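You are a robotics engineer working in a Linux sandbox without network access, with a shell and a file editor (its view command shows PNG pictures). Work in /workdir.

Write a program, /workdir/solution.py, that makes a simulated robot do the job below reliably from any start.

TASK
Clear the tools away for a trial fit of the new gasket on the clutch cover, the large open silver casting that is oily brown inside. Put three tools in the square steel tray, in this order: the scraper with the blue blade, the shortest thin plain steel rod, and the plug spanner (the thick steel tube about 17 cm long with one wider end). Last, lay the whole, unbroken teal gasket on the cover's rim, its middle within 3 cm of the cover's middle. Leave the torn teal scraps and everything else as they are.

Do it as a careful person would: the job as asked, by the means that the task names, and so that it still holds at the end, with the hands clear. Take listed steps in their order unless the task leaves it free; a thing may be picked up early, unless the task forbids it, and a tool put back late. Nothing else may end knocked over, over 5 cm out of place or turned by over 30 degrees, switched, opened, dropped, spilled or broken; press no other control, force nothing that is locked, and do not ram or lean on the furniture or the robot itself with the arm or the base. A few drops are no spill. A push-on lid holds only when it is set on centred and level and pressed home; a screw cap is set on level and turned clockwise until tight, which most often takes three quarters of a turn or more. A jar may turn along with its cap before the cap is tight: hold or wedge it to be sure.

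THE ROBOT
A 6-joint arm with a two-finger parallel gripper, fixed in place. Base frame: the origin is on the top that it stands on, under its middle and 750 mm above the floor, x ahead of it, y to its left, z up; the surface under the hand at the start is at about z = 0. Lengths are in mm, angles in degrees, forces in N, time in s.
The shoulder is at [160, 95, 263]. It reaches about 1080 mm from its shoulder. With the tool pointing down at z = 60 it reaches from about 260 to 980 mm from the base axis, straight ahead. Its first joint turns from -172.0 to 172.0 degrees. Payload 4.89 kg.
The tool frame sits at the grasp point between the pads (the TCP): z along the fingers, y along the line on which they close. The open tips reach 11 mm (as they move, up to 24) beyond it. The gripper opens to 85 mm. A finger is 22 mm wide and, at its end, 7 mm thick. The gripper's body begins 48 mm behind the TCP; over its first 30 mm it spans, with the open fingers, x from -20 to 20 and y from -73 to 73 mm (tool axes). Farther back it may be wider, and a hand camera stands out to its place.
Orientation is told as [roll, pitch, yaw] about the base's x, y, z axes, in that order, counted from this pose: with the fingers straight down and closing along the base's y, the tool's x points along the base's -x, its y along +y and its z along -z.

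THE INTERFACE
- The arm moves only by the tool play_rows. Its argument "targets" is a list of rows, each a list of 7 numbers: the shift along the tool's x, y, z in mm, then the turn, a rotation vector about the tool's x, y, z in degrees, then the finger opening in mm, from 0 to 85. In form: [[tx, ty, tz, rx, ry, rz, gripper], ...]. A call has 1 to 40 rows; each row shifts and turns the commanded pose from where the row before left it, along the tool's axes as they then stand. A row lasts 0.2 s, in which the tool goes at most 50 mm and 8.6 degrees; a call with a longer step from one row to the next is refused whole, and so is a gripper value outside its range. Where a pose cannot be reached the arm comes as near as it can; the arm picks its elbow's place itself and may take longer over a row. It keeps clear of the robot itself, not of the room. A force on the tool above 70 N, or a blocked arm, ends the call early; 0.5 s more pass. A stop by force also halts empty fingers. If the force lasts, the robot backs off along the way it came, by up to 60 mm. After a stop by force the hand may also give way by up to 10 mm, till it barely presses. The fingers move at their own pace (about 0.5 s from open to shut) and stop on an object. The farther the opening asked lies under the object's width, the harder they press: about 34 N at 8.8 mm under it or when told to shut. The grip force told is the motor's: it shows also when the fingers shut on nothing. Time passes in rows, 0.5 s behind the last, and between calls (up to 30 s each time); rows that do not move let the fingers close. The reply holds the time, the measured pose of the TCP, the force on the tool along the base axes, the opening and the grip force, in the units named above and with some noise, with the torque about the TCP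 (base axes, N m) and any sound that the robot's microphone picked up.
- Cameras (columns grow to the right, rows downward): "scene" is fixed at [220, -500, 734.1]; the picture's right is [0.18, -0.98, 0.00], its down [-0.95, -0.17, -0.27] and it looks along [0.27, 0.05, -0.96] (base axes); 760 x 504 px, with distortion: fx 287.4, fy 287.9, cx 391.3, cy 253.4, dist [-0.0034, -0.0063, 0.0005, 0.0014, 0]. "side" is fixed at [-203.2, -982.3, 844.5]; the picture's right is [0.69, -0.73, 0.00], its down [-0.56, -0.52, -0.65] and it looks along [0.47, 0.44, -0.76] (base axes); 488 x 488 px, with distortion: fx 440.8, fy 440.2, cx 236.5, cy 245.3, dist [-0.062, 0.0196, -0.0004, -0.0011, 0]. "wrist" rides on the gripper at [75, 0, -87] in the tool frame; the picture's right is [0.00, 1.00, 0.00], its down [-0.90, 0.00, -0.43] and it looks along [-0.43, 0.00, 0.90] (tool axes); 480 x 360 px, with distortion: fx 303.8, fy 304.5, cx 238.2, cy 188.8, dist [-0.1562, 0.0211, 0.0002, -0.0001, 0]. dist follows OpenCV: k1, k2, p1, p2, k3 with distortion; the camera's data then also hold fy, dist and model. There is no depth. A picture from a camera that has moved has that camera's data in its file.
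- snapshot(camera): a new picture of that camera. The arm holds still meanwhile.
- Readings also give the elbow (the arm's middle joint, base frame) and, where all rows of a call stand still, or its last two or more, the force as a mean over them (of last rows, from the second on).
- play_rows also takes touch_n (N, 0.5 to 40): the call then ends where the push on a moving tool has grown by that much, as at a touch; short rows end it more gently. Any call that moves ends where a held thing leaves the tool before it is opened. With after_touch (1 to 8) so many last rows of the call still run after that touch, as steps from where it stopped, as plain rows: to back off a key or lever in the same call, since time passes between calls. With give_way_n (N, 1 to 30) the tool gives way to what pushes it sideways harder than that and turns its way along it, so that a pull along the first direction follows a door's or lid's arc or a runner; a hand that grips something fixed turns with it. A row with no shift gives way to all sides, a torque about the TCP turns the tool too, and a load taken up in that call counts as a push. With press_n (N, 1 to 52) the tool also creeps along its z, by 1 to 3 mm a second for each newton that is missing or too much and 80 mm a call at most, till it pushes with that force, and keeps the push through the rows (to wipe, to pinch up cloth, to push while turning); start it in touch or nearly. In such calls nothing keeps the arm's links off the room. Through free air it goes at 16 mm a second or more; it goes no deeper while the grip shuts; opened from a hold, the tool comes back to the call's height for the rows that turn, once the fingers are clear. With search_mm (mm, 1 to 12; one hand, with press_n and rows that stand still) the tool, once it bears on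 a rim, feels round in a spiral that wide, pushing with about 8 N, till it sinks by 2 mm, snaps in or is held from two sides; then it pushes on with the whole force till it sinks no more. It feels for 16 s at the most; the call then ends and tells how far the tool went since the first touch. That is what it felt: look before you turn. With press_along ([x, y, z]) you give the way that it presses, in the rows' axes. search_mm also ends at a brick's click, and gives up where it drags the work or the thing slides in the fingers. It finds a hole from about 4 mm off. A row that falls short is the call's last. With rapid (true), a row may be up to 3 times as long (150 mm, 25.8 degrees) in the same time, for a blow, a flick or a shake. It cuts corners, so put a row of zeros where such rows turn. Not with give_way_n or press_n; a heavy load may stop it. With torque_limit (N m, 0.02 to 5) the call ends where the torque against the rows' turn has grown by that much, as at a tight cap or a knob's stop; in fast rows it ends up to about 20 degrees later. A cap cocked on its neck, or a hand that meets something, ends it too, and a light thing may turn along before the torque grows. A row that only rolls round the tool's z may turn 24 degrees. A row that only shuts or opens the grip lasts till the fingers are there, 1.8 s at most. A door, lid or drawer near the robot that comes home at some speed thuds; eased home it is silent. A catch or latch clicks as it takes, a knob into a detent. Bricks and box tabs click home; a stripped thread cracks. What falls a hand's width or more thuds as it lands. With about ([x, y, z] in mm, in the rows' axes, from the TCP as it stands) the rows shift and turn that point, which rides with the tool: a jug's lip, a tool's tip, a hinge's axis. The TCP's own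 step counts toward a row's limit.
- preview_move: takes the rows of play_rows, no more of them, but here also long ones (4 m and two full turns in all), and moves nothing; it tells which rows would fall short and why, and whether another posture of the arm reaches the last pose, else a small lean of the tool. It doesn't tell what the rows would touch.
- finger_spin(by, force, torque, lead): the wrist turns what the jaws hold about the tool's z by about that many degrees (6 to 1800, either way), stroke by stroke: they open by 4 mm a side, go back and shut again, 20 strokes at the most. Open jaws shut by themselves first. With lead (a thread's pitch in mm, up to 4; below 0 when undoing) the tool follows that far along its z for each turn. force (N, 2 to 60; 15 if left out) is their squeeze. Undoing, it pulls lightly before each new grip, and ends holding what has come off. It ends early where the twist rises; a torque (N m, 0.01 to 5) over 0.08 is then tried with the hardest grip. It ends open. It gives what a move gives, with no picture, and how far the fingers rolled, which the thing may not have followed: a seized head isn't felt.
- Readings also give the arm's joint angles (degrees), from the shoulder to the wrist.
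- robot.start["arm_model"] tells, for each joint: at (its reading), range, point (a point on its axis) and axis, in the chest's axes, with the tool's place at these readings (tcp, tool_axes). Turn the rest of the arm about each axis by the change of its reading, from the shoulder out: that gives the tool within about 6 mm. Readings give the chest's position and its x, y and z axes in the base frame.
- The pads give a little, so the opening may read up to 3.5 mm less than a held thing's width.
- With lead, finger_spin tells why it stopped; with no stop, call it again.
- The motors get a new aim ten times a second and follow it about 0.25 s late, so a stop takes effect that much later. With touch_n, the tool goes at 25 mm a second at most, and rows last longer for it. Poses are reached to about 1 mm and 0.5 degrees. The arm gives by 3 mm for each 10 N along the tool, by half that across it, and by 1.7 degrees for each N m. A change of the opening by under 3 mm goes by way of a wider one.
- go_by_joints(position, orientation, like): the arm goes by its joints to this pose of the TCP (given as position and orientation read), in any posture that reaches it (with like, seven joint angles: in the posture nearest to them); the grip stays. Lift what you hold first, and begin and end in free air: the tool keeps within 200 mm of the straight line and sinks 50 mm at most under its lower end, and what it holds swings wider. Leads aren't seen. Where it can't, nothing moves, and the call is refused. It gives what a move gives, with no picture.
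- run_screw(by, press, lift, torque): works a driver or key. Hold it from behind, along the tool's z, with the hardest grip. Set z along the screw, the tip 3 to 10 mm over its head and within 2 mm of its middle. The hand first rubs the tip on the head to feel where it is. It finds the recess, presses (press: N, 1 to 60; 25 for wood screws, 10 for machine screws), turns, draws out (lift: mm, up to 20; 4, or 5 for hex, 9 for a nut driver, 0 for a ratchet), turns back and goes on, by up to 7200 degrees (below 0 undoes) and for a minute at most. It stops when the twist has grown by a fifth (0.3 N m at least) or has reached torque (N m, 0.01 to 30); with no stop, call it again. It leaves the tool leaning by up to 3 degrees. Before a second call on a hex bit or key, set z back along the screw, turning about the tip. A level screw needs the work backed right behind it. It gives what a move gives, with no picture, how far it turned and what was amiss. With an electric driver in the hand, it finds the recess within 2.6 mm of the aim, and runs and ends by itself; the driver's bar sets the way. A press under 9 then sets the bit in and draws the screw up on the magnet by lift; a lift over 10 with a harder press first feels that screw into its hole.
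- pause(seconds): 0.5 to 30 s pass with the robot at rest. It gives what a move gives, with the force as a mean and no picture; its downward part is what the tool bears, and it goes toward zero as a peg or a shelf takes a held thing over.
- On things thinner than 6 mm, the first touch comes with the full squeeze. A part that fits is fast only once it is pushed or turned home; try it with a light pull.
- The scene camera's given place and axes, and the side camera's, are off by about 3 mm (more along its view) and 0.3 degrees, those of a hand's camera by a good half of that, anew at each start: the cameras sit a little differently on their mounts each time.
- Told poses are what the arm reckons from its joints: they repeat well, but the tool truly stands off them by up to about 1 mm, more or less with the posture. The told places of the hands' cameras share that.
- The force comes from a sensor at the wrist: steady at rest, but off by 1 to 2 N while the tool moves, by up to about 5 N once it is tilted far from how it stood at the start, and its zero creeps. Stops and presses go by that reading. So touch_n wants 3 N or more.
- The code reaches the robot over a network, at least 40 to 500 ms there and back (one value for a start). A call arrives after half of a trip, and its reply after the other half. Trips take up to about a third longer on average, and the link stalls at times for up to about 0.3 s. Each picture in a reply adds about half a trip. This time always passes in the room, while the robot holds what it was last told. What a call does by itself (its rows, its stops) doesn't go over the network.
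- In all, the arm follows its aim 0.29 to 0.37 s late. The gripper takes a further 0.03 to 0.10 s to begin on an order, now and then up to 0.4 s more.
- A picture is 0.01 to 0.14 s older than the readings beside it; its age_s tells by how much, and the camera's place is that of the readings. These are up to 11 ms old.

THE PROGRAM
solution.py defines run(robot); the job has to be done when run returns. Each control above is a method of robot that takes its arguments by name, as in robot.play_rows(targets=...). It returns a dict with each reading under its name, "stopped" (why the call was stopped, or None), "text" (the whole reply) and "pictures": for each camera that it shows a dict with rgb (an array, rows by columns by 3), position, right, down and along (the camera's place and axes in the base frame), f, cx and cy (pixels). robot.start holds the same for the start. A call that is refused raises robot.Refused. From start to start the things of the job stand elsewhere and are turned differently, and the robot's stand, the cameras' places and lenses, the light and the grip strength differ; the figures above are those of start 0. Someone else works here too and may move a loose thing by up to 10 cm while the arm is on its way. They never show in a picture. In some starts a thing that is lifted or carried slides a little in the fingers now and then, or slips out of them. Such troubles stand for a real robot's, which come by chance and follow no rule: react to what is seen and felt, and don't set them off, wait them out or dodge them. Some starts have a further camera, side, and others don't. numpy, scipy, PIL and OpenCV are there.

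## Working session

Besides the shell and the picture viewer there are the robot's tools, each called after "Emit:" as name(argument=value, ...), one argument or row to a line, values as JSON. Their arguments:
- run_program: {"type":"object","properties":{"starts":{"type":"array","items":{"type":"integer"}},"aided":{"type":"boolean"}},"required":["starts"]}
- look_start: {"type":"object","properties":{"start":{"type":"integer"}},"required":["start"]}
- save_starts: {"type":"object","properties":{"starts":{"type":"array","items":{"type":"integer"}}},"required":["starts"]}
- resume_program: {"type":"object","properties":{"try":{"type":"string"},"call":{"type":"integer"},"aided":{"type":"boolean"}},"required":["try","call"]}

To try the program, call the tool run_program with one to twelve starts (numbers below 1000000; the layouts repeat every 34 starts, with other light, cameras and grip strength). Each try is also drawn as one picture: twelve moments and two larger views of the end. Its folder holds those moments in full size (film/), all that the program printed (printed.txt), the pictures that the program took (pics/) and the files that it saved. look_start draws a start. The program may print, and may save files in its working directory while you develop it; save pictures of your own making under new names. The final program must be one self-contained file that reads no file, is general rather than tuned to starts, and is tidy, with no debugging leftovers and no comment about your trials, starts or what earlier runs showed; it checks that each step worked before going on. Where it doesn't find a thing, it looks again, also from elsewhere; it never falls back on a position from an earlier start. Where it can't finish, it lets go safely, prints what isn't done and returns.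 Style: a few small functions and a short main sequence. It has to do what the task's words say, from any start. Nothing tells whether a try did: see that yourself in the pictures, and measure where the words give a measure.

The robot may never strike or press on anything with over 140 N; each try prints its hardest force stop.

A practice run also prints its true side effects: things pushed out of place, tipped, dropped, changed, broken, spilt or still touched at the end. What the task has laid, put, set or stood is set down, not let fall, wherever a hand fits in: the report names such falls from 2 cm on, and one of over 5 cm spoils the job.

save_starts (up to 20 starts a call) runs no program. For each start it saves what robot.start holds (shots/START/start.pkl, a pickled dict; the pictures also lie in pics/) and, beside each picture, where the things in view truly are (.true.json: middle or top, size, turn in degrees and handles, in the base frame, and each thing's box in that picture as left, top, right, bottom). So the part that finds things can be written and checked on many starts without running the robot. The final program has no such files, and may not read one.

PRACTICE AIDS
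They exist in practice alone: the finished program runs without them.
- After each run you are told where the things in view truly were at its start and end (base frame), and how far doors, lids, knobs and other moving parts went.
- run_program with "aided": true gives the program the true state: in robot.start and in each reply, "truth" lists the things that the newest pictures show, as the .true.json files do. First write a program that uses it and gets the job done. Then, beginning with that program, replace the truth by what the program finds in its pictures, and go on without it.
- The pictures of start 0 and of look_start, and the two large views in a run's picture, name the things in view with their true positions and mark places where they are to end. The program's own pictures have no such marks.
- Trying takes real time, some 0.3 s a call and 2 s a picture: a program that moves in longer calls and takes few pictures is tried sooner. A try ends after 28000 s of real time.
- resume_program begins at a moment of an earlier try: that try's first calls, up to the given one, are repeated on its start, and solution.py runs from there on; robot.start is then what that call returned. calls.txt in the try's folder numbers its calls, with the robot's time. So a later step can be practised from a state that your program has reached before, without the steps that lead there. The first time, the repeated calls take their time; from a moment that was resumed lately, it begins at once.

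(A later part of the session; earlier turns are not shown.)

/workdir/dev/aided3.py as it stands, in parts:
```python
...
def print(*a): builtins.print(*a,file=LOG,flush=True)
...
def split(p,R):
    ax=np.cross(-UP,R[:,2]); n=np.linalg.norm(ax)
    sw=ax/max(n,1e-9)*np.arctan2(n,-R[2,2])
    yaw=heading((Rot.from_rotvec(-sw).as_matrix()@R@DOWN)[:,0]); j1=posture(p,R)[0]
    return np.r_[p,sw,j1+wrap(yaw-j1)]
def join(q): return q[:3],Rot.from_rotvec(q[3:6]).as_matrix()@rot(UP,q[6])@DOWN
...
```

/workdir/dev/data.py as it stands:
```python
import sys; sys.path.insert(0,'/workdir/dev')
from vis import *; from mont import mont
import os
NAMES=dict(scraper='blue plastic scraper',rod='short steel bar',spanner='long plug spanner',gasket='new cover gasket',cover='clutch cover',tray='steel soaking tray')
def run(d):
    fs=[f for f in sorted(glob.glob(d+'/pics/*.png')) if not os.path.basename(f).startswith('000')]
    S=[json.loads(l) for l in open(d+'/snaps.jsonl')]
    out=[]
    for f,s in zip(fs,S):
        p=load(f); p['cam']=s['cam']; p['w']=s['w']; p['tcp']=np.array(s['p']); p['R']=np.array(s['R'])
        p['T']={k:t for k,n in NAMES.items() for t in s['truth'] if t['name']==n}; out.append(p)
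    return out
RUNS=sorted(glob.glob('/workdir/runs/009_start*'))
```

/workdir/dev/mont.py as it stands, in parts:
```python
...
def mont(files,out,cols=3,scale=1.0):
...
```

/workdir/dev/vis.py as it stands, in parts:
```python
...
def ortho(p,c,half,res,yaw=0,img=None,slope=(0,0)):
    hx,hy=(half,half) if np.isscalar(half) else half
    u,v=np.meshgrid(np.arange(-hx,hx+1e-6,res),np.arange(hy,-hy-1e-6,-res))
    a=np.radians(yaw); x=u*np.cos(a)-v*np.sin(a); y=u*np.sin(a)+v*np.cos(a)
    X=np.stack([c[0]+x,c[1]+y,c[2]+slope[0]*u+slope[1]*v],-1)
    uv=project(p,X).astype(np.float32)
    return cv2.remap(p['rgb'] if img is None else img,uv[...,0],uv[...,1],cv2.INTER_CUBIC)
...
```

Emit:
run_program(
  starts=[15],
  aided=true,
)

```text
start 15: the program ran to its end; ended at 153 s after 113 calls; force stops 0; side effects: none; picture: runs/012_start15/film.png
truly, at the start (base frame, mm): blue plastic scraper middle [416.0, -264.0, 73.0], turned -45.0 degrees; steel soaking tray middle [271.0, -889.0, 20.0], turned 48.0 degrees; short steel bar middle [471.0, -200.0, 24.0], turned -49.0 degrees; long plug spanner middle [597.0, -556.0, 10.0], turned -45.0 degrees; new cover gasket middle [88.0, -528.0, 43.0], turned -45.0 degrees; clutch cover middle [454.0, -218.0, 31.0], turned -45.0 degrees; rubber mallet middle [92.0, -516.0, 29.0], turned -45.0 degrees; small nut middle [291.0, -568.0, 3.0], turned -35.0 degrees; gasket scrap middle [239.0, -242.0, 1.0], turned -45.0 degrees
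truly, at the end (base frame, mm): blue plastic scraper middle [273.0, -879.0, 15.0], turned -88.0 degrees; steel soaking tray middle [271.0, -889.0, 20.0], turned 48.0 degrees; short steel bar middle [238.0, -889.0, 9.0], turned -114.0 degrees; long plug spanner middle [255.0, -913.0, 25.0], turned 97.0 degrees; new cover gasket middle [464.0, -212.0, 63.0], turned -45.0 degrees; clutch cover middle [453.0, -218.0, 31.0], turned -45.0 degrees; folding footrest middle [604.0, -193.0, 303.0], turned to -0.0 degrees (shut 0.0, open 80.0); rear brake pedal middle [656.0, -317.0, 264.0], turned to -0.0 degrees (shut 0.0, open 11.0); clutch release lever middle [439.0, -85.0, 31.0], turned to -0.0 degrees (shut 0.0, open 35.0); gasket scrap middle [239.0, -242.0, 1.0], turned -45.0 degrees; clutch hub middle [436.0, -413.0, 16.0], turned -45.0 degrees; black breather cover middle [256.0, -99.0, 10.0], turned -45.0 degrees; torn gasket strip middle [359.0, -7.0, 1.0], turned -45.0 degrees; dried mud crumb middle [697.0, -225.0, 4.0], turned -45.0 degrees; T-handle socket wrench middle [575.0, -514.0, 7.0], turned -45.0 degrees; thin gasket shred middle [637.0, -488.0, 1.0], turned -45.0 degrees
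truly, parts that move: folding footrest turns from 0 (shut) to 80 (open) degrees: -0 at the start, -0 to -0 on the way, -0 at the end; clutch release lever turns from 0 (shut) to 35 (open) degrees: -0 at the start, -0 to -0 on the way, -0 at the end; rear brake pedal turns from 0 (shut) to 11 (open) degrees: -0 at the start, -0 to -0 on the way, -0 at the end; yellow oil pump gear turns from 0 (shut) to 360 (open) degrees: 0 at the start, 0 to 0 on the way, 0 at the end
```

Emit:
run_program(
  starts=[17,18,19,20,21,22,24,25,26,27,28,29],
  aided=true,
)

```text
start 17: the program ran to its end; ended at 138 s after 113 calls; force stops 0; side effects: none; picture: runs/013_start17/film.png
truly, at the start (base frame, mm): blue plastic scraper middle [451.0, -229.0, 73.0], turned -45.0 degrees; steel soaking tray middle [333.0, -880.0, 20.0], turned 145.0 degrees; short steel bar middle [507.0, -164.0, 24.0], turned -49.0 degrees; long plug spanner middle [632.0, -521.0, 10.0], turned -45.0 degrees; new cover gasket middle [124.0, -493.0, 43.0], turned -45.0 degrees; clutch cover middle [489.0, -182.0, 31.0], turned -45.0 degrees; clutch hub middle [471.0, -377.0, 16.0], turned -45.0 degrees; rear brake pedal middle [691.0, -282.0, 264.0], turned to -0.0 degrees (shut 0.0, open 11.0); small nut middle [326.0, -533.0, 3.0], turned -35.0 degrees; socket extension bar middle [454.0, -603.0, 13.0], turned -45.0 degrees; folding footrest middle [639.0, -157.0, 303.0], turned to -0.0 degrees (shut 0.0, open 80.0); T-handle socket wrench middle [610.0, -478.0, 7.0], turned -45.0 degrees; rubber mallet middle [127.0, -481.0, 29.0], turned -45.0 degrees; steel socket middle [572.0, -669.0, 14.0], turned -118.0 degrees; thin gasket shred middle [672.0, -453.0, 1.0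], turned -45.0 degrees; used clutch spring middle [542.0, -698.0, 20.0], turned -45.0 degrees
truly, at the end (base frame, mm): blue plastic scraper middle [337.0, -870.0, 15.0], turned -79.0 degrees; steel soaking tray middle [333.0, -880.0, 20.0], turned 145.0 degrees; short steel bar middle [300.0, -883.0, 9.0], turned -108.0 degrees; long plug spanner middle [321.0, -906.0, 25.0], turned 117.0 degrees; new cover gasket middle [499.0, -175.0, 63.0], turned -44.0 degrees; clutch cover middle [489.0, -182.0, 31.0], turned -45.0 degrees; folding footrest middle [639.0, -157.0, 303.0], turned to -0.0 degrees (shut 0.0, open 80.0); clutch release lever middle [476.0, -50.0, 31.0], turned to -0.0 degrees (shut 0.0, open 35.0); rear brake pedal middle [691.0, -282.0, 264.0], turned to -0.0 degrees (shut 0.0, open 11.0); gasket scrap middle [274.0, -207.0, 1.0], turned -45.0 degrees; clutch hub middle [471.0, -377.0, 16.0], turned -45.0 degrees; black breather cover middle [292.0, -63.0, 10.0], turned -45.0 degrees; torn gasket strip middle [394.0, 29.0, 1.0], turned -45.0 degrees; dried mud crumb middle [733.0, -190.0, 4.0], turned -45.0 degrees; T-handle socket wrench middle [610.0, -478.0, 7.0], turned -45.0 degrees; thin gasket shred middle [672.0, -453.0, 1.0], turned -45.0 degrees
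truly, parts that move: rear brake pedal turns from 0 (shut) to 11 (open) degrees: -0 at the start, -0 to -0 on the way, -0 at the end; folding footrest turns from 0 (shut) to 80 (open) degrees: -0 at the start, -0 to -0 on the way, -0 at the end; clutch release lever turns from 0 (shut) to 35 (open) degrees: -0 at the start, -0 to -0 on the way, -0 at the end; yellow oil pump gear turns from 0 (shut) to 360 (open) degrees: 0 at the start, 0 to 0 on the way, 0 at the end

start 18: the program ran to its end; ended at 137 s after 113 calls; force stops 0; side effects: none; picture: runs/013_start18/film.png
truly, at the start (base frame, mm): blue plastic scraper middle [451.0, -229.0, 73.0], turned -45.0 degrees; steel soaking tray middle [299.0, -947.0, 20.0], turned -114.0 degrees; short steel bar middle [507.0, -164.0, 24.0], turned -49.0 degrees; long plug spanner middle [632.0, -521.0, 10.0], turned -45.0 degrees; new cover gasket middle [124.0, -493.0, 43.0], turned -45.0 degrees; clutch cover middle [489.0, -182.0, 31.0], turned -45.0 degrees; folding footrest middle [639.0, -157.0, 303.0], turned to -0.0 degrees (shut 0.0, open 80.0); rear brake pedal middle [691.0, -282.0, 264.0], turned to -0.0 degrees (shut 0.0, open 11.0); clutch release lever middle [476.0, -50.0, 31.0], turned to -0.0 degrees (shut 0.0, open 35.0); clutch hub middle [471.0, -377.0, 16.0], turned -45.0 degrees; dried mud crumb middle [733.0, -190.0, 4.0], turned -45.0 degrees; dried mud crumb middle [709.0, -341.0, 3.0], turned 5.0 degrees; gasket scrap middle [274.0, -207.0, 1.0], turned -45.0 degrees; yellow oil pump gear middle [891.0, -300.0, 278.0], turned to 0.0 degrees (shut 0.0, open 360.0); black breather cover middle [292.0, -63.0, 10.0], turned -45.0 degrees; torn gasket strip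 middle [394.0, 29.0, 1.0], turned -45.0 degrees
truly, at the end (base frame, mm): blue plastic scraper middle [290.0, -940.0, 15.0], turned -71.0 degrees; steel soaking tray middle [299.0, -947.0, 20.0], turned -114.0 degrees; short steel bar middle [327.0, -934.0, 9.0], turned -90.0 degrees; long plug spanner middle [322.0, -962.0, 23.0], turned -56.0 degrees; new cover gasket middle [498.0, -178.0, 63.0], turned -44.0 degrees; clutch cover middle [489.0, -182.0, 31.0], turned -45.0 degrees; folding footrest middle [639.0, -157.0, 303.0], turned to -0.0 degrees (shut 0.0, open 80.0); clutch release lever middle [476.0, -50.0, 31.0], turned to -0.0 degrees (shut 0.0, open 35.0); rear brake pedal middle [691.0, -282.0, 264.0], turned to -0.0 degrees (shut 0.0, open 11.0); gasket scrap middle [274.0, -207.0, 1.0], turned -45.0 degrees; clutch hub middle [471.0, -377.0, 16.0], turned -45.0 degrees; black breather cover middle [292.0, -63.0, 10.0], turned -45.0 degrees; torn gasket strip middle [394.0, 29.0, 1.0], turned -45.0 degrees; dried mud crumb middle [733.0, -190.0, 4.0], turned -45.0 degrees; T-handle socket wrench middle [610.0, -478.0, 7.0], turned -45.0 degrees; thin gasket shred middle [675.0, -455.0, 1.0], turned -42.0 degrees
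truly, parts that move: folding footrest turns from 0 (shut) to 80 (open) degrees: -0 at the start, -0 to -0 on the way, -0 at the end; rear brake pedal turns from 0 (shut) to 11 (open) degrees: -0 at the start, -0 to -0 on the way, -0 at the end; clutch release lever turns from 0 (shut) to 35 (open) degrees: -0 at the start, -0 to -0 on the way, -0 at the end; yellow oil pump gear turns from 0 (shut) to 360 (open) degrees: 0 at the start, 0 to 0 on the way, 0 at the end

start 19: the program ran to its end; ended at 161 s after 113 calls; force stops 0; side effects: none; picture: runs/013_start19/film.png
truly, at the start (base frame, mm): blue plastic scraper middle [451.0, -229.0, 73.0], turned -45.0 degrees; steel soaking tray middle [313.0, -854.0, 20.0], turned 46.0 degrees; short steel bar middle [507.0, -164.0, 24.0], turned -49.0 degrees; long plug spanner middle [632.0, -521.0, 10.0], turned -45.0 degrees; new cover gasket middle [124.0, -493.0, 43.0], turned -45.0 degrees; clutch cover middle [489.0, -182.0, 31.0], turned -45.0 degrees; clutch hub middle [471.0, -377.0, 16.0], turned -45.0 degrees; small nut middle [326.0, -533.0, 3.0], turned -35.0 degrees; rubber mallet middle [127.0, -481.0, 29.0], turned -45.0 degrees; rear brake pedal middle [691.0, -282.0, 264.0], turned to -0.0 degrees (shut 0.0, open 11.0); gasket scrap middle [274.0, -207.0, 1.0], turned -45.0 degrees; folding footrest middle [639.0, -157.0, 303.0], turned to -0.0 degrees (shut 0.0, open 80.0); socket extension bar middle [454.0, -603.0, 13.0], turned -45.0 degrees; T-handle socket wrench middle [610.0, -478.0, 7.0], turned -45.0 degrees
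truly, at the end (base frame, mm): blue plastic scraper middle [315.0, -844.0, 15.0], turned -89.0 degrees; steel soaking tray middle [313.0, -854.0, 20.0], turned 46.0 degrees; short steel bar middle [279.0, -853.0, 9.0], turned -116.0 degrees; long plug spanner middle [299.0, -872.0, 27.0], turned 89.0 degrees; new cover gasket middle [499.0, -176.0, 63.0], turned -45.0 degrees; clutch cover middle [489.0, -182.0, 31.0], turned -45.0 degrees; folding footrest middle [639.0, -157.0, 303.0], turned to -0.0 degrees (shut 0.0, open 80.0); clutch release lever middle [476.0, -50.0, 31.0], turned to -0.0 degrees (shut 0.0, open 35.0); rear brake pedal middle [691.0, -282.0, 264.0], turned to -0.0 degrees (shut 0.0, open 11.0); gasket scrap middle [274.0, -207.0, 1.0], turned -45.0 degrees; clutch hub middle [471.0, -377.0, 16.0], turned -45.0 degrees; black breather cover middle [292.0, -63.0, 10.0], turned -45.0 degrees; torn gasket strip middle [394.0, 29.0, 1.0], turned -45.0 degrees; dried mud crumb middle [733.0, -190.0, 4.0], turned -45.0 degrees; T-handle socket wrench middle [610.0, -478.0, 7.0], turned -45.0 degrees; thin gasket shred middle [672.0, -453.0, 1.0], turned -45.0 degrees
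truly, parts that move: rear brake pedal turns from 0 (shut) to 11 (open) degrees: -0 at the start, -0 to -0 on the way, -0 at the end; folding footrest turns from 0 (shut) to 80 (open) degrees: -0 at the start, -0 to -0 on the way, -0 at the end; clutch release lever turns from 0 (shut) to 35 (open) degrees: -0 at the start, -0 to -0 on the way, -0 at the end

start 20: the program ran to its end; ended at 135 s after 113 calls; force stops 0; side effects: none; picture: runs/013_start20/film.png
truly, at the start (base frame, mm): blue plastic scraper middle [451.0, -229.0, 73.0], turned -45.0 degrees; steel soaking tray middle [280.0, -844.0, 20.0], turned 85.0 degrees; short steel bar middle [506.0, -165.0, 24.0], turned -49.0 degrees; long plug spanner middle [632.0, -521.0, 10.0], turned -45.0 degrees; new cover gasket middle [123.0, -493.0, 43.0], turned -45.0 degrees; clutch cover middle [489.0, -182.0, 31.0], turned -45.0 degrees; folding footrest middle [639.0, -158.0, 303.0], turned to -0.0 degrees (shut 0.0, open 80.0); clutch release lever middle [476.0, -50.0, 31.0], turned to -0.0 degrees (shut 0.0, open 35.0); rear brake pedal middle [691.0, -282.0, 264.0], turned to -0.0 degrees (shut 0.0, open 11.0); rear wheel middle [625.0, 301.0, 322.0], turned to 0.0 degrees (shut 0.0, open 360.0); torn gasket strip middle [394.0, 29.0, 1.0], turned -45.0 degrees; dried mud crumb middle [733.0, -190.0, 4.0], turned -45.0 degrees; black breather cover middle [292.0, -64.0, 10.0], turned -45.0 degrees; orange drain basin middle [848.0, -211.0, 43.0], turned -45.0 degrees; yellow oil pump gear middle [891.0, -300.0, 278.0], turned to 0.0 degrees (shut 0.0, open 360.0); dried mud crumb middle [709.0, -341.0, 3.0], turned 5.0 degrees
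truly, at the end (base frame, mm): blue plastic scraper middle [271.0, -841.0, 15.0], turned -51.0 degrees; steel soaking tray middle [280.0, -845.0, 20.0], turned 85.0 degrees; short steel bar middle [306.0, -823.0, 9.0], turned -77.0 degrees; long plug spanner middle [308.0, -854.0, 20.0], turned 136.0 degrees; new cover gasket middle [499.0, -175.0, 63.0], turned -43.0 degrees; clutch cover middle [489.0, -182.0, 31.0], turned -45.0 degrees; folding footrest middle [639.0, -158.0, 303.0], turned to -0.0 degrees (shut 0.0, open 80.0); clutch release lever middle [476.0, -50.0, 31.0], turned to -0.0 degrees (shut 0.0, open 35.0); rear brake pedal middle [691.0, -282.0, 264.0], turned to -0.0 degrees (shut 0.0, open 11.0); gasket scrap middle [274.0, -207.0, 1.0], turned -45.0 degrees; clutch hub middle [471.0, -378.0, 16.0], turned -45.0 degrees; black breather cover middle [292.0, -64.0, 10.0], turned -45.0 degrees; torn gasket strip middle [394.0, 29.0, 1.0], turned -45.0 degrees; dried mud crumb middle [733.0, -190.0, 4.0], turned -45.0 degrees; T-handle socket wrench middle [610.0, -479.0, 7.0], turned -45.0 degrees; thin gasket shred middle [674.0, -456.0, 1.0], turned -45.0 degrees
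truly, parts that move: folding footrest turns from 0 (shut) to 80 (open) degrees: -0 at the start, -0 to -0 on the way, -0 at the end; clutch release lever turns from 0 (shut) to 35 (open) degrees: -0 at the start, -0 to -0 on the way, -0 at the end; rear brake pedal turns from 0 (shut) to 11 (open) degrees: -0 at the start, -0 to -0 on the way, -0 at the end; rear wheel turns from 0 (shut) to 360 (open) degrees: 0 at the start, 0 to 0 on the way, 0 at the end; yellow oil pump gear turns from 0 (shut) to 360 (open) degrees: 0 at the start, 0 to 0 on the way, 0 at the end

start 21: the program ran to its end; ended at 181 s after 113 calls; force stops 0; side effects: none; picture: runs/013_start21/film.png
truly, at the start (base frame, mm): blue plastic scraper middle [451.0, -229.0, 73.0], turned -45.0 degrees; steel soaking tray middle [156.0, -826.0, 20.0], turned 39.0 degrees; short steel bar middle [507.0, -164.0, 24.0], turned -49.0 degrees; long plug spanner middle [632.0, -521.0, 10.0], turned -45.0 degrees; new cover gasket middle [124.0, -493.0, 43.0], turned -45.0 degrees; clutch cover middle [489.0, -182.0, 31.0], turned -45.0 degrees; rubber mallet middle [127.0, -481.0, 29.0], turned -45.0 degrees; small nut middle [326.0, -533.0, 3.0], turned -35.0 degrees; socket extension bar middle [454.0, -603.0, 13.0], turned -45.0 degrees
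truly, at the end (base frame, mm): blue plastic scraper middle [162.0, -817.0, 15.0], turned -95.0 degrees; steel soaking tray middle [156.0, -826.0, 20.0], turned 39.0 degrees; short steel bar middle [123.0, -820.0, 9.0], turned -124.0 degrees; long plug spanner middle [136.0, -848.0, 25.0], turned 95.0 degrees; new cover gasket middle [498.0, -176.0, 63.0], turned -44.0 degrees; clutch cover middle [489.0, -182.0, 31.0], turned -45.0 degrees; folding footrest middle [639.0, -157.0, 303.0], turned to -0.0 degrees (shut 0.0, open 80.0); rear brake pedal middle [691.0, -282.0, 264.0], turned to -0.0 degrees (shut 0.0, open 11.0); clutch release lever middle [476.0, -50.0, 31.0], turned to -0.0 degrees (shut 0.0, open 35.0); gasket scrap middle [274.0, -207.0, 1.0], turned -45.0 degrees; clutch hub middle [471.0, -377.0, 16.0], turned -45.0 degrees; black breather cover middle [292.0, -63.0, 10.0], turned -45.0 degrees; torn gasket strip middle [394.0, 29.0, 1.0], turned -45.0 degrees; dried mud crumb middle [733.0, -190.0, 4.0], turned -45.0 degrees; dried mud crumb middle [709.0, -341.0, 3.0], turned 5.0 degrees; T-handle socket wrench middle [610.0, -478.0, 7.0], turned -45.0 degrees
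truly, parts that move: folding footrest turns from 0 (shut) to 80 (open) degrees: -0 at the start, -0 to -0 on the way, -0 at the end; clutch release lever turns from 0 (shut) to 35 (open) degrees: -0 at the start, -0 to -0 on the way, -0 at the end; rear brake pedal turns from 0 (shut) to 11 (open) degrees: -0 at the start, -0 to -0 on the way, -0 at the end

start 22: the program ran to its end; ended at 159 s after 113 calls; force stops 0; side effects: none; picture: runs/013_start22/film.png
truly, at the start (base frame, mm): blue plastic scraper middle [415.0, -194.0, 73.0], turned -45.0 degrees; steel soaking tray middle [290.0, -839.0, 20.0], turned 156.0 degrees; short steel bar middle [471.0, -129.0, 24.0], turned -49.0 degrees; long plug spanner middle [597.0, -486.0, 10.0], turned -45.0 degrees; new cover gasket middle [88.0, -457.0, 43.0], turned -45.0 degrees; clutch cover middle [454.0, -147.0, 31.0], turned -45.0 degrees; rubber mallet middle [92.0, -445.0, 29.0], turned -45.0 degrees; small nut middle [290.0, -497.0, 3.0], turned -35.0 degrees; socket extension bar middle [418.0, -568.0, 13.0], turned -45.0 degrees; used clutch spring middle [483.0, -683.0, 12.0], turned -78.0 degrees; used clutch spring middle [507.0, -662.0, 20.0], turned -45.0 degrees; clutch hub middle [436.0, -342.0, 16.0], turned -45.0 degrees
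truly, at the end (base frame, mm): blue plastic scraper middle [282.0, -832.0, 15.0], turned -69.0 degrees; steel soaking tray middle [290.0, -839.0, 20.0], turned 156.0 degrees; short steel bar middle [318.0, -827.0, 9.0], turned -90.0 degrees; long plug spanner middle [315.0, -856.0, 21.0], turned -53.0 degrees; new cover gasket middle [462.0, -141.0, 63.0], turned -45.0 degrees; clutch cover middle [453.0, -147.0, 31.0], turned -45.0 degrees; folding footrest middle [604.0, -122.0, 303.0], turned to -0.0 degrees (shut 0.0, open 80.0); clutch release lever middle [440.0, -14.0, 31.0], turned to -0.0 degrees (shut 0.0, open 35.0); rear brake pedal middle [656.0, -247.0, 264.0], turned to -0.0 degrees (shut 0.0, open 11.0); gasket scrap middle [239.0, -172.0, 1.0], turned -45.0 degrees; clutch hub middle [436.0, -342.0, 16.0], turned -45.0 degrees; black breather cover middle [256.0, -28.0, 10.0], turned -45.0 degrees; torn gasket strip middle [359.0, 64.0, 1.0], turned -45.0 degrees; dried mud crumb middle [697.0, -155.0, 4.0], turned -45.0 degrees; dried mud crumb middle [673.0, -306.0, 3.0], turned 5.0 degrees; T-handle socket wrench middle [574.0, -443.0, 7.0], turned -45.0 degrees
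truly, parts that move: folding footrest turns from 0 (shut) to 80 (open) degrees: -0 at the start, -0 to -0 on the way, -0 at the end; rear brake pedal turns from 0 (shut) to 11 (open) degrees: -0 at the start, -0 to -0 on the way, -0 at the end; clutch release lever turns from 0 (shut) to 35 (open) degrees: -0 at the start, -0 to -0 on the way, -0 at the end

start 24: the program ran to its end; ended at 177 s after 113 calls; force stops 0; side effects: none; picture: runs/013_start24/film.png
truly, at the start (base frame, mm): blue plastic scraper middle [451.0, -229.0, 73.0], turned -45.0 degrees; steel soaking tray middle [387.0, -946.0, 20.0], turned -48.0 degrees; short steel bar middle [506.0, -165.0, 24.0], turned -49.0 degrees; long plug spanner middle [632.0, -521.0, 10.0], turned -45.0 degrees; new cover gasket middle [123.0, -493.0, 43.0], turned -45.0 degrees; clutch cover middle [489.0, -182.0, 31.0], turned -45.0 degrees; rubber mallet middle [127.0, -481.0, 29.0], turned -45.0 degrees; small nut middle [326.0, -533.0, 3.0], turned -35.0 degrees; gasket scrap middle [274.0, -207.0, 1.0], turned -45.0 degrees; clutch hub middle [471.0, -378.0, 16.0], turned -45.0 degrees; socket extension bar middle [453.0, -603.0, 13.0], turned -45.0 degrees; black breather cover middle [292.0, -64.0, 10.0], turned -45.0 degrees
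truly, at the end (base frame, mm): blue plastic scraper middle [389.0, -936.0, 15.0], turned -93.0 degrees; steel soaking tray middle [387.0, -946.0, 20.0], turned -48.0 degrees; short steel bar middle [350.0, -943.0, 9.0], turned -115.0 degrees; long plug spanner middle [369.0, -969.0, 25.0], turned 94.0 degrees; new cover gasket middle [499.0, -177.0, 63.0], turned -44.0 degrees; clutch cover middle [489.0, -183.0, 31.0], turned -45.0 degrees; folding footrest middle [639.0, -158.0, 303.0], turned to -0.0 degrees (shut 0.0, open 80.0); rear brake pedal middle [691.0, -282.0, 264.0], turned to -0.0 degrees (shut 0.0, open 11.0); clutch release lever middle [475.0, -50.0, 31.0], turned to -0.0 degrees (shut 0.0, open 35.0); gasket scrap middle [274.0, -207.0, 1.0], turned -45.0 degrees; clutch hub middle [471.0, -378.0, 16.0], turned -45.0 degrees; black breather cover middle [292.0, -64.0, 10.0], turned -45.0 degrees; torn gasket strip middle [394.0, 29.0, 1.0], turned -45.0 degrees; dried mud crumb middle [733.0, -190.0, 4.0], turned -45.0 degrees; dried mud crumb middle [709.0, -341.0, 3.0], turned 5.0 degrees; T-handle socket wrench middle [610.0, -479.0, 7.0], turned -45.0 degrees
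truly, parts that move: folding footrest turns from 0 (shut) to 80 (open) degrees: -0 at the start, -0 to -0 on the way, -0 at the end; clutch release lever turns from 0 (shut) to 35 (open) degrees: -0 at the start, -0 to -0 on the way, -0 at the end; rear brake pedal turns from 0 (shut) to 11 (open) degrees: -0 at the start, -0 to -0 on the way, -0 at the end

start 25: the program ran to its end; ended at 152 s after 113 calls; force stops 0; side effects: none; picture: runs/013_start25/film.png
truly, at the start (base frame, mm): blue plastic scraper middle [451.0, -229.0, 73.0], turned -45.0 degrees; steel soaking tray middle [301.0, -894.0, 20.0], turned 151.0 degrees; short steel bar middle [506.0, -165.0, 24.0], turned -49.0 degrees; long plug spanner middle [632.0, -521.0, 10.0], turned -45.0 degrees; new cover gasket middle [123.0, -493.0, 43.0], turned -45.0 degrees; clutch cover middle [489.0, -182.0, 31.0], turned -45.0 degrees; rubber mallet middle [127.0, -481.0, 29.0], turned -45.0 degrees; small nut middle [326.0, -533.0, 3.0], turned -35.0 degrees; clutch hub middle [471.0, -378.0, 16.0], turned -45.0 degrees; socket extension bar middle [453.0, -603.0, 13.0], turned -45.0 degrees; gasket scrap middle [274.0, -207.0, 1.0], turned -45.0 degrees
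truly, at the end (base frame, mm): blue plastic scraper middle [293.0, -887.0, 15.0], turned -75.0 degrees; steel soaking tray middle [300.0, -895.0, 20.0], turned 151.0 degrees; short steel bar middle [332.0, -885.0, 9.0], turned -102.0 degrees; long plug spanner middle [321.0, -912.0, 22.0], turned -57.0 degrees; new cover gasket middle [499.0, -176.0, 63.0], turned -45.0 degrees; clutch cover middle [489.0, -182.0, 31.0], turned -45.0 degrees; folding footrest middle [639.0, -158.0, 303.0], turned to -0.0 degrees (shut 0.0, open 80.0); clutch release lever middle [475.0, -50.0, 31.0], turned to -0.0 degrees (shut 0.0, open 35.0); rear brake pedal middle [691.0, -282.0, 264.0], turned to -0.0 degrees (shut 0.0, open 11.0); gasket scrap middle [274.0, -207.0, 1.0], turned -45.0 degrees; clutch hub middle [471.0, -378.0, 16.0], turned -45.0 degrees; black breather cover middle [292.0, -64.0, 10.0], turned -45.0 degrees; torn gasket strip middle [394.0, 29.0, 1.0], turned -45.0 degrees; dried mud crumb middle [733.0, -190.0, 4.0], turned -45.0 degrees; dried mud crumb middle [709.0, -341.0, 3.0], turned 5.0 degrees; T-handle socket wrench middle [610.0, -479.0, 7.0], turned -45.0 degrees
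truly, parts that move: folding footrest turns from 0 (shut) to 80 (open) degrees: -0 at the start, -0 to -0 on the way, -0 at the end; clutch release lever turns from 0 (shut) to 35 (open) degrees: -0 at the start, -0 to -0 on the way, -0 at the end; rear brake pedal turns from 0 (shut) to 11 (open) degrees: -0 at the start, -0 to -0 on the way, -0 at the end

start 26: the program ran to its end; ended at 160 s after 113 calls; force stops 0; side effects: none; picture: runs/013_start26/film.png
truly, at the start (base frame, mm): blue plastic scraper middle [451.0, -229.0, 73.0], turned -45.0 degrees; steel soaking tray middle [287.0, -895.0, 20.0], turned -51.0 degrees; short steel bar middle [506.0, -165.0, 24.0], turned -49.0 degrees; long plug spanner middle [632.0, -521.0, 10.0], turned -45.0 degrees; new cover gasket middle [123.0, -493.0, 43.0], turned -45.0 degrees; clutch cover middle [489.0, -182.0, 31.0], turned -45.0 degrees; folding footrest middle [639.0, -158.0, 303.0], turned to -0.0 degrees (shut 0.0, open 80.0); rear brake pedal middle [691.0, -282.0, 264.0], turned to -0.0 degrees (shut 0.0, open 11.0); clutch release lever middle [476.0, -50.0, 31.0], turned to -0.0 degrees (shut 0.0, open 35.0); clutch hub middle [471.0, -378.0, 16.0], turned -45.0 degrees; gasket scrap middle [274.0, -207.0, 1.0], turned -45.0 degrees; black breather cover middle [292.0, -64.0, 10.0], turned -45.0 degrees
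truly, at the end (base frame, mm): blue plastic scraper middle [292.0, -888.0, 15.0], turned -97.0 degrees; steel soaking tray middle [287.0, -895.0, 20.0], turned -51.0 degrees; short steel bar middle [253.0, -892.0, 9.0], turned -123.0 degrees; long plug spanner middle [268.0, -917.0, 25.0], turned 98.0 degrees; new cover gasket middle [498.0, -178.0, 63.0], turned -44.0 degrees; clutch cover middle [489.0, -183.0, 31.0], turned -45.0 degrees; folding footrest middle [639.0, -158.0, 303.0], turned to -0.0 degrees (shut 0.0, open 80.0); rear brake pedal middle [691.0, -282.0, 264.0], turned to -0.0 degrees (shut 0.0, open 11.0); clutch release lever middle [475.0, -50.0, 31.0], turned to -0.0 degrees (shut 0.0, open 35.0); gasket scrap middle [274.0, -207.0, 1.0], turned -45.0 degrees; clutch hub middle [471.0, -378.0, 16.0], turned -45.0 degrees; black breather cover middle [292.0, -64.0, 10.0], turned -45.0 degrees; torn gasket strip middle [394.0, 29.0, 1.0], turned -45.0 degrees; dried mud crumb middle [733.0, -190.0, 4.0], turned -45.0 degrees; T-handle socket wrench middle [610.0, -479.0, 7.0], turned -45.0 degrees; thin gasket shred middle [672.0, -453.0, 1.0], turned -45.0 degrees
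truly, parts that move: folding footrest turns from 0 (shut) to 80 (open) degrees: -0 at the start, -0 to -0 on the way, -0 at the end; rear brake pedal turns from 0 (shut) to 11 (open) degrees: -0 at the start, -0 to -0 on the way, -0 at the end; clutch release lever turns from 0 (shut) to 35 (open) degrees: -0 at the start, -0 to -0 on the way, -0 at the end; yellow oil pump gear turns from 0 (shut) to 360 (open) degrees: 0 at the start, 0 to 0 on the way, 0 at the end

start 27: the program ran to its end; ended at 140 s after 113 calls; force stops 0; side effects: none; picture: runs/013_start27/film.png
truly, at the start (base frame, mm): blue plastic scraper middle [415.0, -265.0, 73.0], turned -45.0 degrees; steel soaking tray middle [310.0, -980.0, 20.0], turned -150.0 degrees; short steel bar middle [471.0, -200.0, 24.0], turned -49.0 degrees; long plug spanner middle [597.0, -556.0, 10.0], turned -45.0 degrees; new cover gasket middle [88.0, -528.0, 43.0], turned -45.0 degrees; clutch cover middle [454.0, -218.0, 31.0], turned -45.0 degrees; folding footrest middle [604.0, -193.0, 303.0], turned to -0.0 degrees (shut 0.0, open 80.0); rear brake pedal middle [656.0, -317.0, 264.0], turned to -0.0 degrees (shut 0.0, open 11.0); clutch hub middle [436.0, -413.0, 16.0], turned -45.0 degrees; clutch release lever middle [440.0, -85.0, 31.0], turned to -0.0 degrees (shut 0.0, open 35.0); yellow oil pump gear middle [855.0, -335.0, 278.0], turned to 0.0 degrees (shut 0.0, open 360.0); T-handle socket wrench middle [574.0, -514.0, 7.0], turned -45.0 degrees; thin gasket shred middle [636.0, -488.0, 1.0], turned -45.0 degrees; gasket scrap middle [239.0, -242.0, 1.0], turned -45.0 degrees; dried mud crumb middle [697.0, -225.0, 4.0], turned -45.0 degrees; black breather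 cover middle [256.0, -99.0, 10.0], turned -45.0 degrees
truly, at the end (base frame, mm): blue plastic scraper middle [317.0, -972.0, 15.0], turned -104.0 degrees; steel soaking tray middle [310.0, -981.0, 20.0], turned -150.0 degrees; short steel bar middle [277.0, -970.0, 9.0], turned -133.0 degrees; long plug spanner middle [291.0, -999.0, 25.0], turned 88.0 degrees; new cover gasket middle [464.0, -212.0, 63.0], turned -44.0 degrees; clutch cover middle [454.0, -218.0, 31.0], turned -45.0 degrees; folding footrest middle [604.0, -193.0, 303.0], turned to -0.0 degrees (shut 0.0, open 80.0); rear brake pedal middle [656.0, -317.0, 264.0], turned to -0.0 degrees (shut 0.0, open 11.0); clutch release lever middle [440.0, -85.0, 31.0], turned to -0.0 degrees (shut 0.0, open 35.0); gasket scrap middle [239.0, -242.0, 1.0], turned -45.0 degrees; clutch hub middle [436.0, -413.0, 16.0], turned -45.0 degrees; black breather cover middle [256.0, -99.0, 10.0], turned -45.0 degrees; torn gasket strip middle [359.0, -7.0, 1.0], turned -45.0 degrees; dried mud crumb middle [697.0, -225.0, 4.0], turned -45.0 degrees; T-handle socket wrench middle [574.0, -514.0, 7.0], turned -45.0 degrees; thin gasket shred middle [636.0, -488.0, 1.0], turned -45.0 degrees
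truly, parts that move: folding footrest turns from 0 (shut) to 80 (open) degrees: -0 at the start, -0 to -0 on the way, -0 at the end; rear brake pedal turns from 0 (shut) to 11 (open) degrees: -0 at the start, -0 to -0 on the way, -0 at the end; clutch release lever turns from 0 (shut) to 35 (open) degrees: -0 at the start, -0 to -0 on the way, -0 at the end; yellow oil pump gear turns from 0 (shut) to 360 (open) degrees: 0 at the start, 0 to 0 on the way, 0 at the end

start 28: the program ran to its end; ended at 157 s after 113 calls; force stops 0; side effects: none; picture: runs/013_start28/film.png
truly, at the start (base frame, mm): blue plastic scraper middle [451.0, -229.0, 73.0], turned -45.0 degrees; steel soaking tray middle [390.0, -908.0, 20.0], turned -48.0 degrees; short steel bar middle [507.0, -164.0, 24.0], turned -49.0 degrees; long plug spanner middle [632.0, -521.0, 10.0], turned -45.0 degrees; new cover gasket middle [124.0, -493.0, 43.0], turned -45.0 degrees; clutch cover middle [489.0, -182.0, 31.0], turned -45.0 degrees; rear brake pedal middle [691.0, -282.0, 264.0], turned to -0.0 degrees (shut 0.0, open 11.0); clutch hub middle [471.0, -377.0, 16.0], turned -45.0 degrees; small nut middle [326.0, -533.0, 3.0], turned -35.0 degrees; folding footrest middle [639.0, -157.0, 303.0], turned to -0.0 degrees (shut 0.0, open 80.0); rubber mallet middle [127.0, -481.0, 29.0], turned -45.0 degrees; socket extension bar middle [454.0, -603.0, 13.0], turned -45.0 degrees; gasket scrap middle [274.0, -207.0, 1.0], turned -45.0 degrees; T-handle socket wrench middle [610.0, -478.0, 7.0], turned -45.0 degrees
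truly, at the end (base frame, mm): blue plastic scraper middle [396.0, -899.0, 15.0], turned -91.0 degrees; steel soaking tray middle [390.0, -909.0, 20.0], turned -48.0 degrees; short steel bar middle [354.0, -905.0, 9.0], turned -115.0 degrees; long plug spanner middle [372.0, -928.0, 25.0], turned 83.0 degrees; new cover gasket middle [499.0, -177.0, 63.0], turned -44.0 degrees; clutch cover middle [489.0, -182.0, 31.0], turned -45.0 degrees; folding footrest middle [639.0, -157.0, 303.0], turned to -0.0 degrees (shut 0.0, open 80.0); rear brake pedal middle [691.0, -282.0, 264.0], turned to -0.0 degrees (shut 0.0, open 11.0); clutch release lever middle [476.0, -50.0, 31.0], turned to -0.0 degrees (shut 0.0, open 35.0); gasket scrap middle [274.0, -207.0, 1.0], turned -45.0 degrees; clutch hub middle [471.0, -377.0, 16.0], turned -45.0 degrees; black breather cover middle [292.0, -63.0, 10.0], turned -45.0 degrees; torn gasket strip middle [394.0, 29.0, 1.0], turned -45.0 degrees; dried mud crumb middle [733.0, -190.0, 4.0], turned -45.0 degrees; T-handle socket wrench middle [610.0, -478.0, 7.0], turned -45.0 degrees; thin gasket shred middle [672.0, -453.0, 1.0], turned -45.0 degrees
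truly, parts that move: rear brake pedal turns from 0 (shut) to 11 (open) degrees: -0 at the start, -0 to -0 on the way, -0 at the end; folding footrest turns from 0 (shut) to 80 (open) degrees: -0 at the start, -0 to -0 on the way, -0 at the end; clutch release lever turns from 0 (shut) to 35 (open) degrees: -0 at the start, -0 to -0 on the way, -0 at the end

start 29: the program ran to its end; ended at 157 s after 113 calls; force stops 0; side effects: none; picture: runs/013_start29/film.png
truly, at the start (base frame, mm): blue plastic scraper middle [451.0, -229.0, 73.0], turned -45.0 degrees; steel soaking tray middle [316.0, -983.0, 20.0], turned 126.0 degrees; short steel bar middle [507.0, -164.0, 24.0], turned -49.0 degrees; long plug spanner middle [632.0, -521.0, 10.0], turned -45.0 degrees; new cover gasket middle [124.0, -493.0, 43.0], turned -45.0 degrees; clutch cover middle [489.0, -182.0, 31.0], turned -45.0 degrees; rubber mallet middle [127.0, -481.0, 29.0], turned -45.0 degrees; small nut middle [326.0, -533.0, 3.0], turned -35.0 degrees; socket extension bar middle [454.0, -603.0, 13.0], turned -45.0 degrees; used clutch spring middle [519.0, -718.0, 12.0], turned -78.0 degrees; clutch hub middle [471.0, -377.0, 16.0], turned -45.0 degrees; used clutch spring middle [542.0, -698.0, 20.0], turned -45.0 degrees; used clutch spring middle [523.0, -737.0, 12.0], turned -78.0 degrees; used clutch spring middle [527.0, -756.0, 12.0], turned -78.0 degrees; steel socket middle [572.0, -669.0, 14.0], turned -118.0 degrees; primary drive gear middle [573.0, -729.0, 11.0], turned -45.0 degrees
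truly, at the end (base frame, mm): blue plastic scraper middle [322.0, -974.0, 15.0], turned -98.0 degrees; steel soaking tray middle [316.0, -983.0, 20.0], turned 126.0 degrees; short steel bar middle [282.0, -976.0, 9.0], turned -126.0 degrees; long plug spanner middle [299.0, -998.0, 25.0], turned 74.0 degrees; new cover gasket middle [499.0, -176.0, 63.0], turned -45.0 degrees; clutch cover middle [489.0, -182.0, 31.0], turned -45.0 degrees; folding footrest middle [639.0, -157.0, 303.0], turned to -0.0 degrees (shut 0.0, open 80.0); clutch release lever middle [476.0, -50.0, 31.0], turned to -0.0 degrees (shut 0.0, open 35.0); rear brake pedal middle [691.0, -282.0, 264.0], turned to -0.0 degrees (shut 0.0, open 11.0); gasket scrap middle [274.0, -207.0, 1.0], turned -45.0 degrees; clutch hub middle [471.0, -377.0, 16.0], turned -45.0 degrees; black breather cover middle [292.0, -63.0, 10.0], turned -45.0 degrees; torn gasket strip middle [394.0, 29.0, 1.0], turned -45.0 degrees; dried mud crumb middle [733.0, -190.0, 4.0], turned -45.0 degrees; dried mud crumb middle [709.0, -341.0, 3.0], turned 5.0 degrees; T-handle socket wrench middle [610.0, -478.0, 7.0], turned -45.0 degrees
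truly, parts that move: folding footrest turns from 0 (shut) to 80 (open) degrees: -0 at the start, -0 to -0 on the way, -0 at the end; clutch release lever turns from 0 (shut) to 35 (open) degrees: -0 at the start, -0 to -0 on the way, -0 at the end; rear brake pedal turns from 0 (shut) to 11 (open) degrees: -0 at the start, -0 to -0 on the way, -0 at the end; yellow oil pump gear turns from 0 (shut) to 360 (open) degrees: 0 at the start, 0 to 0 on the way, 0 at the end
```

```bash
cd /workdir; cat > dev/slides.py <<'E'
import sys; sys.path.insert(0,'dev')
from data import *
for d in sorted(glob.glob('runs/009_*')+glob.glob('runs/012_*')+glob.glob('runs/013_*')):
    S=[json.loads(l) for l in open(d+'/snaps.jsonl')]
    out=[]
    for k,(lo,hi) in dict(scraper=(26,30),rod=(8,11),spanner=(18,21),gasket=(5,7.5)).items():
        H=[]
        for s in S:
            t=[t for t in s['truth'] if t['name']==NAMES[k]]
            if lo<s['w']<hi and s['cam']=='wrist' and t and s['p'][2]>100:
                h=np.array(s['R']).T@(np.array(t[0]['centre'])-s['p'])
                if np.linalg.norm(h)<150: H.append(h)
        H=np.array(H); out.append(f"{k} {np.ptp(H,axis=0).round(0)} z{H[-1,2]:.0f}" if len(H) else k)
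    L=open(d+'/log.txt').read()
    print(d[5:],' '.join(out),'MOVED' in L,'LOST' in L,[l[4:28] for l in L.split('\n') if l.startswith('off') and 'short' in l])
E
python3 dev/slides.py
```

```text
009_start10 scraper [1. 0. 1.] z19 rod [0. 1. 0.] z17 spanner [0. 1. 0.] z16 gasket [0. 0. 1.] z13 False False []
009_start11 scraper [1. 0. 5.] z29 rod [1. 0. 0.] z17 spanner [1. 0. 8.] z24 gasket [1. 0. 7.] z19 False False []
009_start12 scraper [0. 0. 1.] z20 rod [0. 0. 1.] z17 spanner [1. 2. 0.] z15 gasket [0. 0. 0.] z11 False False ["[  1.  -33.9   0.1] ot's"]
009_start13 scraper [0. 1. 0.] z20 rod [0. 1. 1.] z17 spanner [0. 0. 5.] z23 gasket [1. 0. 0.] z12 False False []
009_start14 scraper [0. 1. 1.] z20 rod [0. 1. 0.] z17 spanner [0. 1. 1.] z16 gasket [1. 0. 0.] z14 False False ["[ -6.  -39.1   0.1] 's b", "[-342.4 -319.3   -6. ] '"]
009_start16 scraper [1. 1. 4.] z23 rod [1. 1. 0.] z17 spanner [1. 1. 5.] z20 gasket [0. 0. 0.] z12 False False []
009_start2 scraper [0. 0. 1.] z21 rod [0. 0. 1.] z17 spanner [0. 1. 3.] z18 gasket [0. 1. 4.] z16 False False []
009_start23 scraper [1. 1. 1.] z20 rod [1. 1. 1.] z17 spanner [0. 1. 3.] z18 gasket [1. 0. 0.] z11 False True []
009_start6 scraper [1. 0. 1.] z19 rod [0. 1. 1.] z18 spanner [1. 0. 1.] z15 gasket [0. 0. 0.] z15 False False []
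009_start7 scraper [0. 0. 1.] z19 rod [1. 1. 1.] z16 spanner [1. 2. 1.] z17 gasket [1. 1. 1.] z11 False False []
009_start8 scraper [0. 0. 0.] z19 rod [0. 1. 0.] z17 spanner [0. 1. 0.] z15 gasket [0. 0. 0.] z46 False False []
009_start9 scraper [1. 1. 2.] z23 rod [1. 1. 0.] z17 spanner [1. 1. 1.] z15 gasket [0. 1. 0.] z14 False False []
012_start15 scraper [1. 0. 1.] z18 rod [0. 1. 0.] z16 spanner [1. 1. 0.] z16 gasket [0. 0. 0.] z13 False False ["[ -0.4 -27.2   0. ] t's "]
013_start17 scraper [0. 1. 2.] z22 rod [1. 0. 1.] z16 spanner [0. 1. 5.] z20 gasket [1. 1. 3.] z15 False False []
013_start18 scraper [1. 1. 1.] z19 rod [1. 0. 1.] z18 spanner [1. 0. 1.] z17 gasket [0. 0. 0.] z11 False False []
013_start19 scraper [1. 1. 0.] z19 rod [1. 0. 1.] z16 spanner [2. 1. 9.] z24 gasket [1. 0. 1.] z12 False False []
013_start20 scraper [0. 1. 5.] z25 rod [0. 0. 2.] z18 spanner [1. 1. 3.] z19 gasket [1. 1. 1.] z18 False False []
013_start21 scraper [1. 0. 1.] z19 rod [0. 1. 0.] z16 spanner [1. 1. 1.] z15 gasket [0. 1. 0.] z11 False False []
013_start22 scraper [1. 0. 1.] z20 rod [1. 0. 1.] z17 spanner [1. 1. 1.] z16 gasket [0. 1. 1.] z12 False False []
013_start24 scraper [0. 0. 0.] z19 rod [1. 0. 0.] z17 spanner [1. 1. 4.] z21 gasket [1. 0. 1.] z12 False False []
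013_start25 scraper [1. 1. 1.] z20 rod [1. 0. 1.] z17 spanner [0. 1. 0.] z15 gasket [1. 0. 1.] z11 False False []
013_start26 scraper [0. 2. 2.] z22 rod [1. 1. 1.] z18 spanner [1. 1. 1.] z15 gasket [0. 1. 1.] z13 False False []
013_start27 scraper [1. 0. 1.] z21 rod [1. 2. 0.] z16 spanner [1. 1. 0.] z16 gasket [1. 1. 1.] z13 False False []
013_start28 scraper [0. 1. 0.] z20 rod [1. 1. 0.] z16 spanner [1. 1. 8.] z23 gasket [1. 0. 1.] z12 False False []
013_start29 scraper [1. 1. 0.] z20 rod [0. 0. 1.] z18 spanner [0. 1. 1.] z16 gasket [1. 1. 0.] z12 False False []
```

```bash
cd /workdir; sed -i "s#^RUNS=.*#RUNS=sorted(glob.glob('/workdir/runs/009_start*')+glob.glob('/workdir/runs/01[23]_start*'))#" dev/data.py; python3 - <<'E'
import sys; sys.path.insert(0,'dev')
from data import *
ims=[]
for d in RUNS[13:25:3]:
    r=run(d)
    for i in (2,13,33):
        t=r[i]['T']['tray']; ims.append(ortho(r[i],[*t['centre'][:2],40],105,0.7,t['yaw'])[...,::-1])
    t=r[5]['T']['scraper']
    ims.append(np.vstack([ortho(r[i],t['centre'],(105,34.5),0.7,t['yaw'])[...,::-1] for i in (0,5,6)]))
    ims.append(cv2.resize(r[11]['rgb'][...,::-1],(300,225)))
mont(ims,'view/a.png',5,1)
E
```

```text
(no output)
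```

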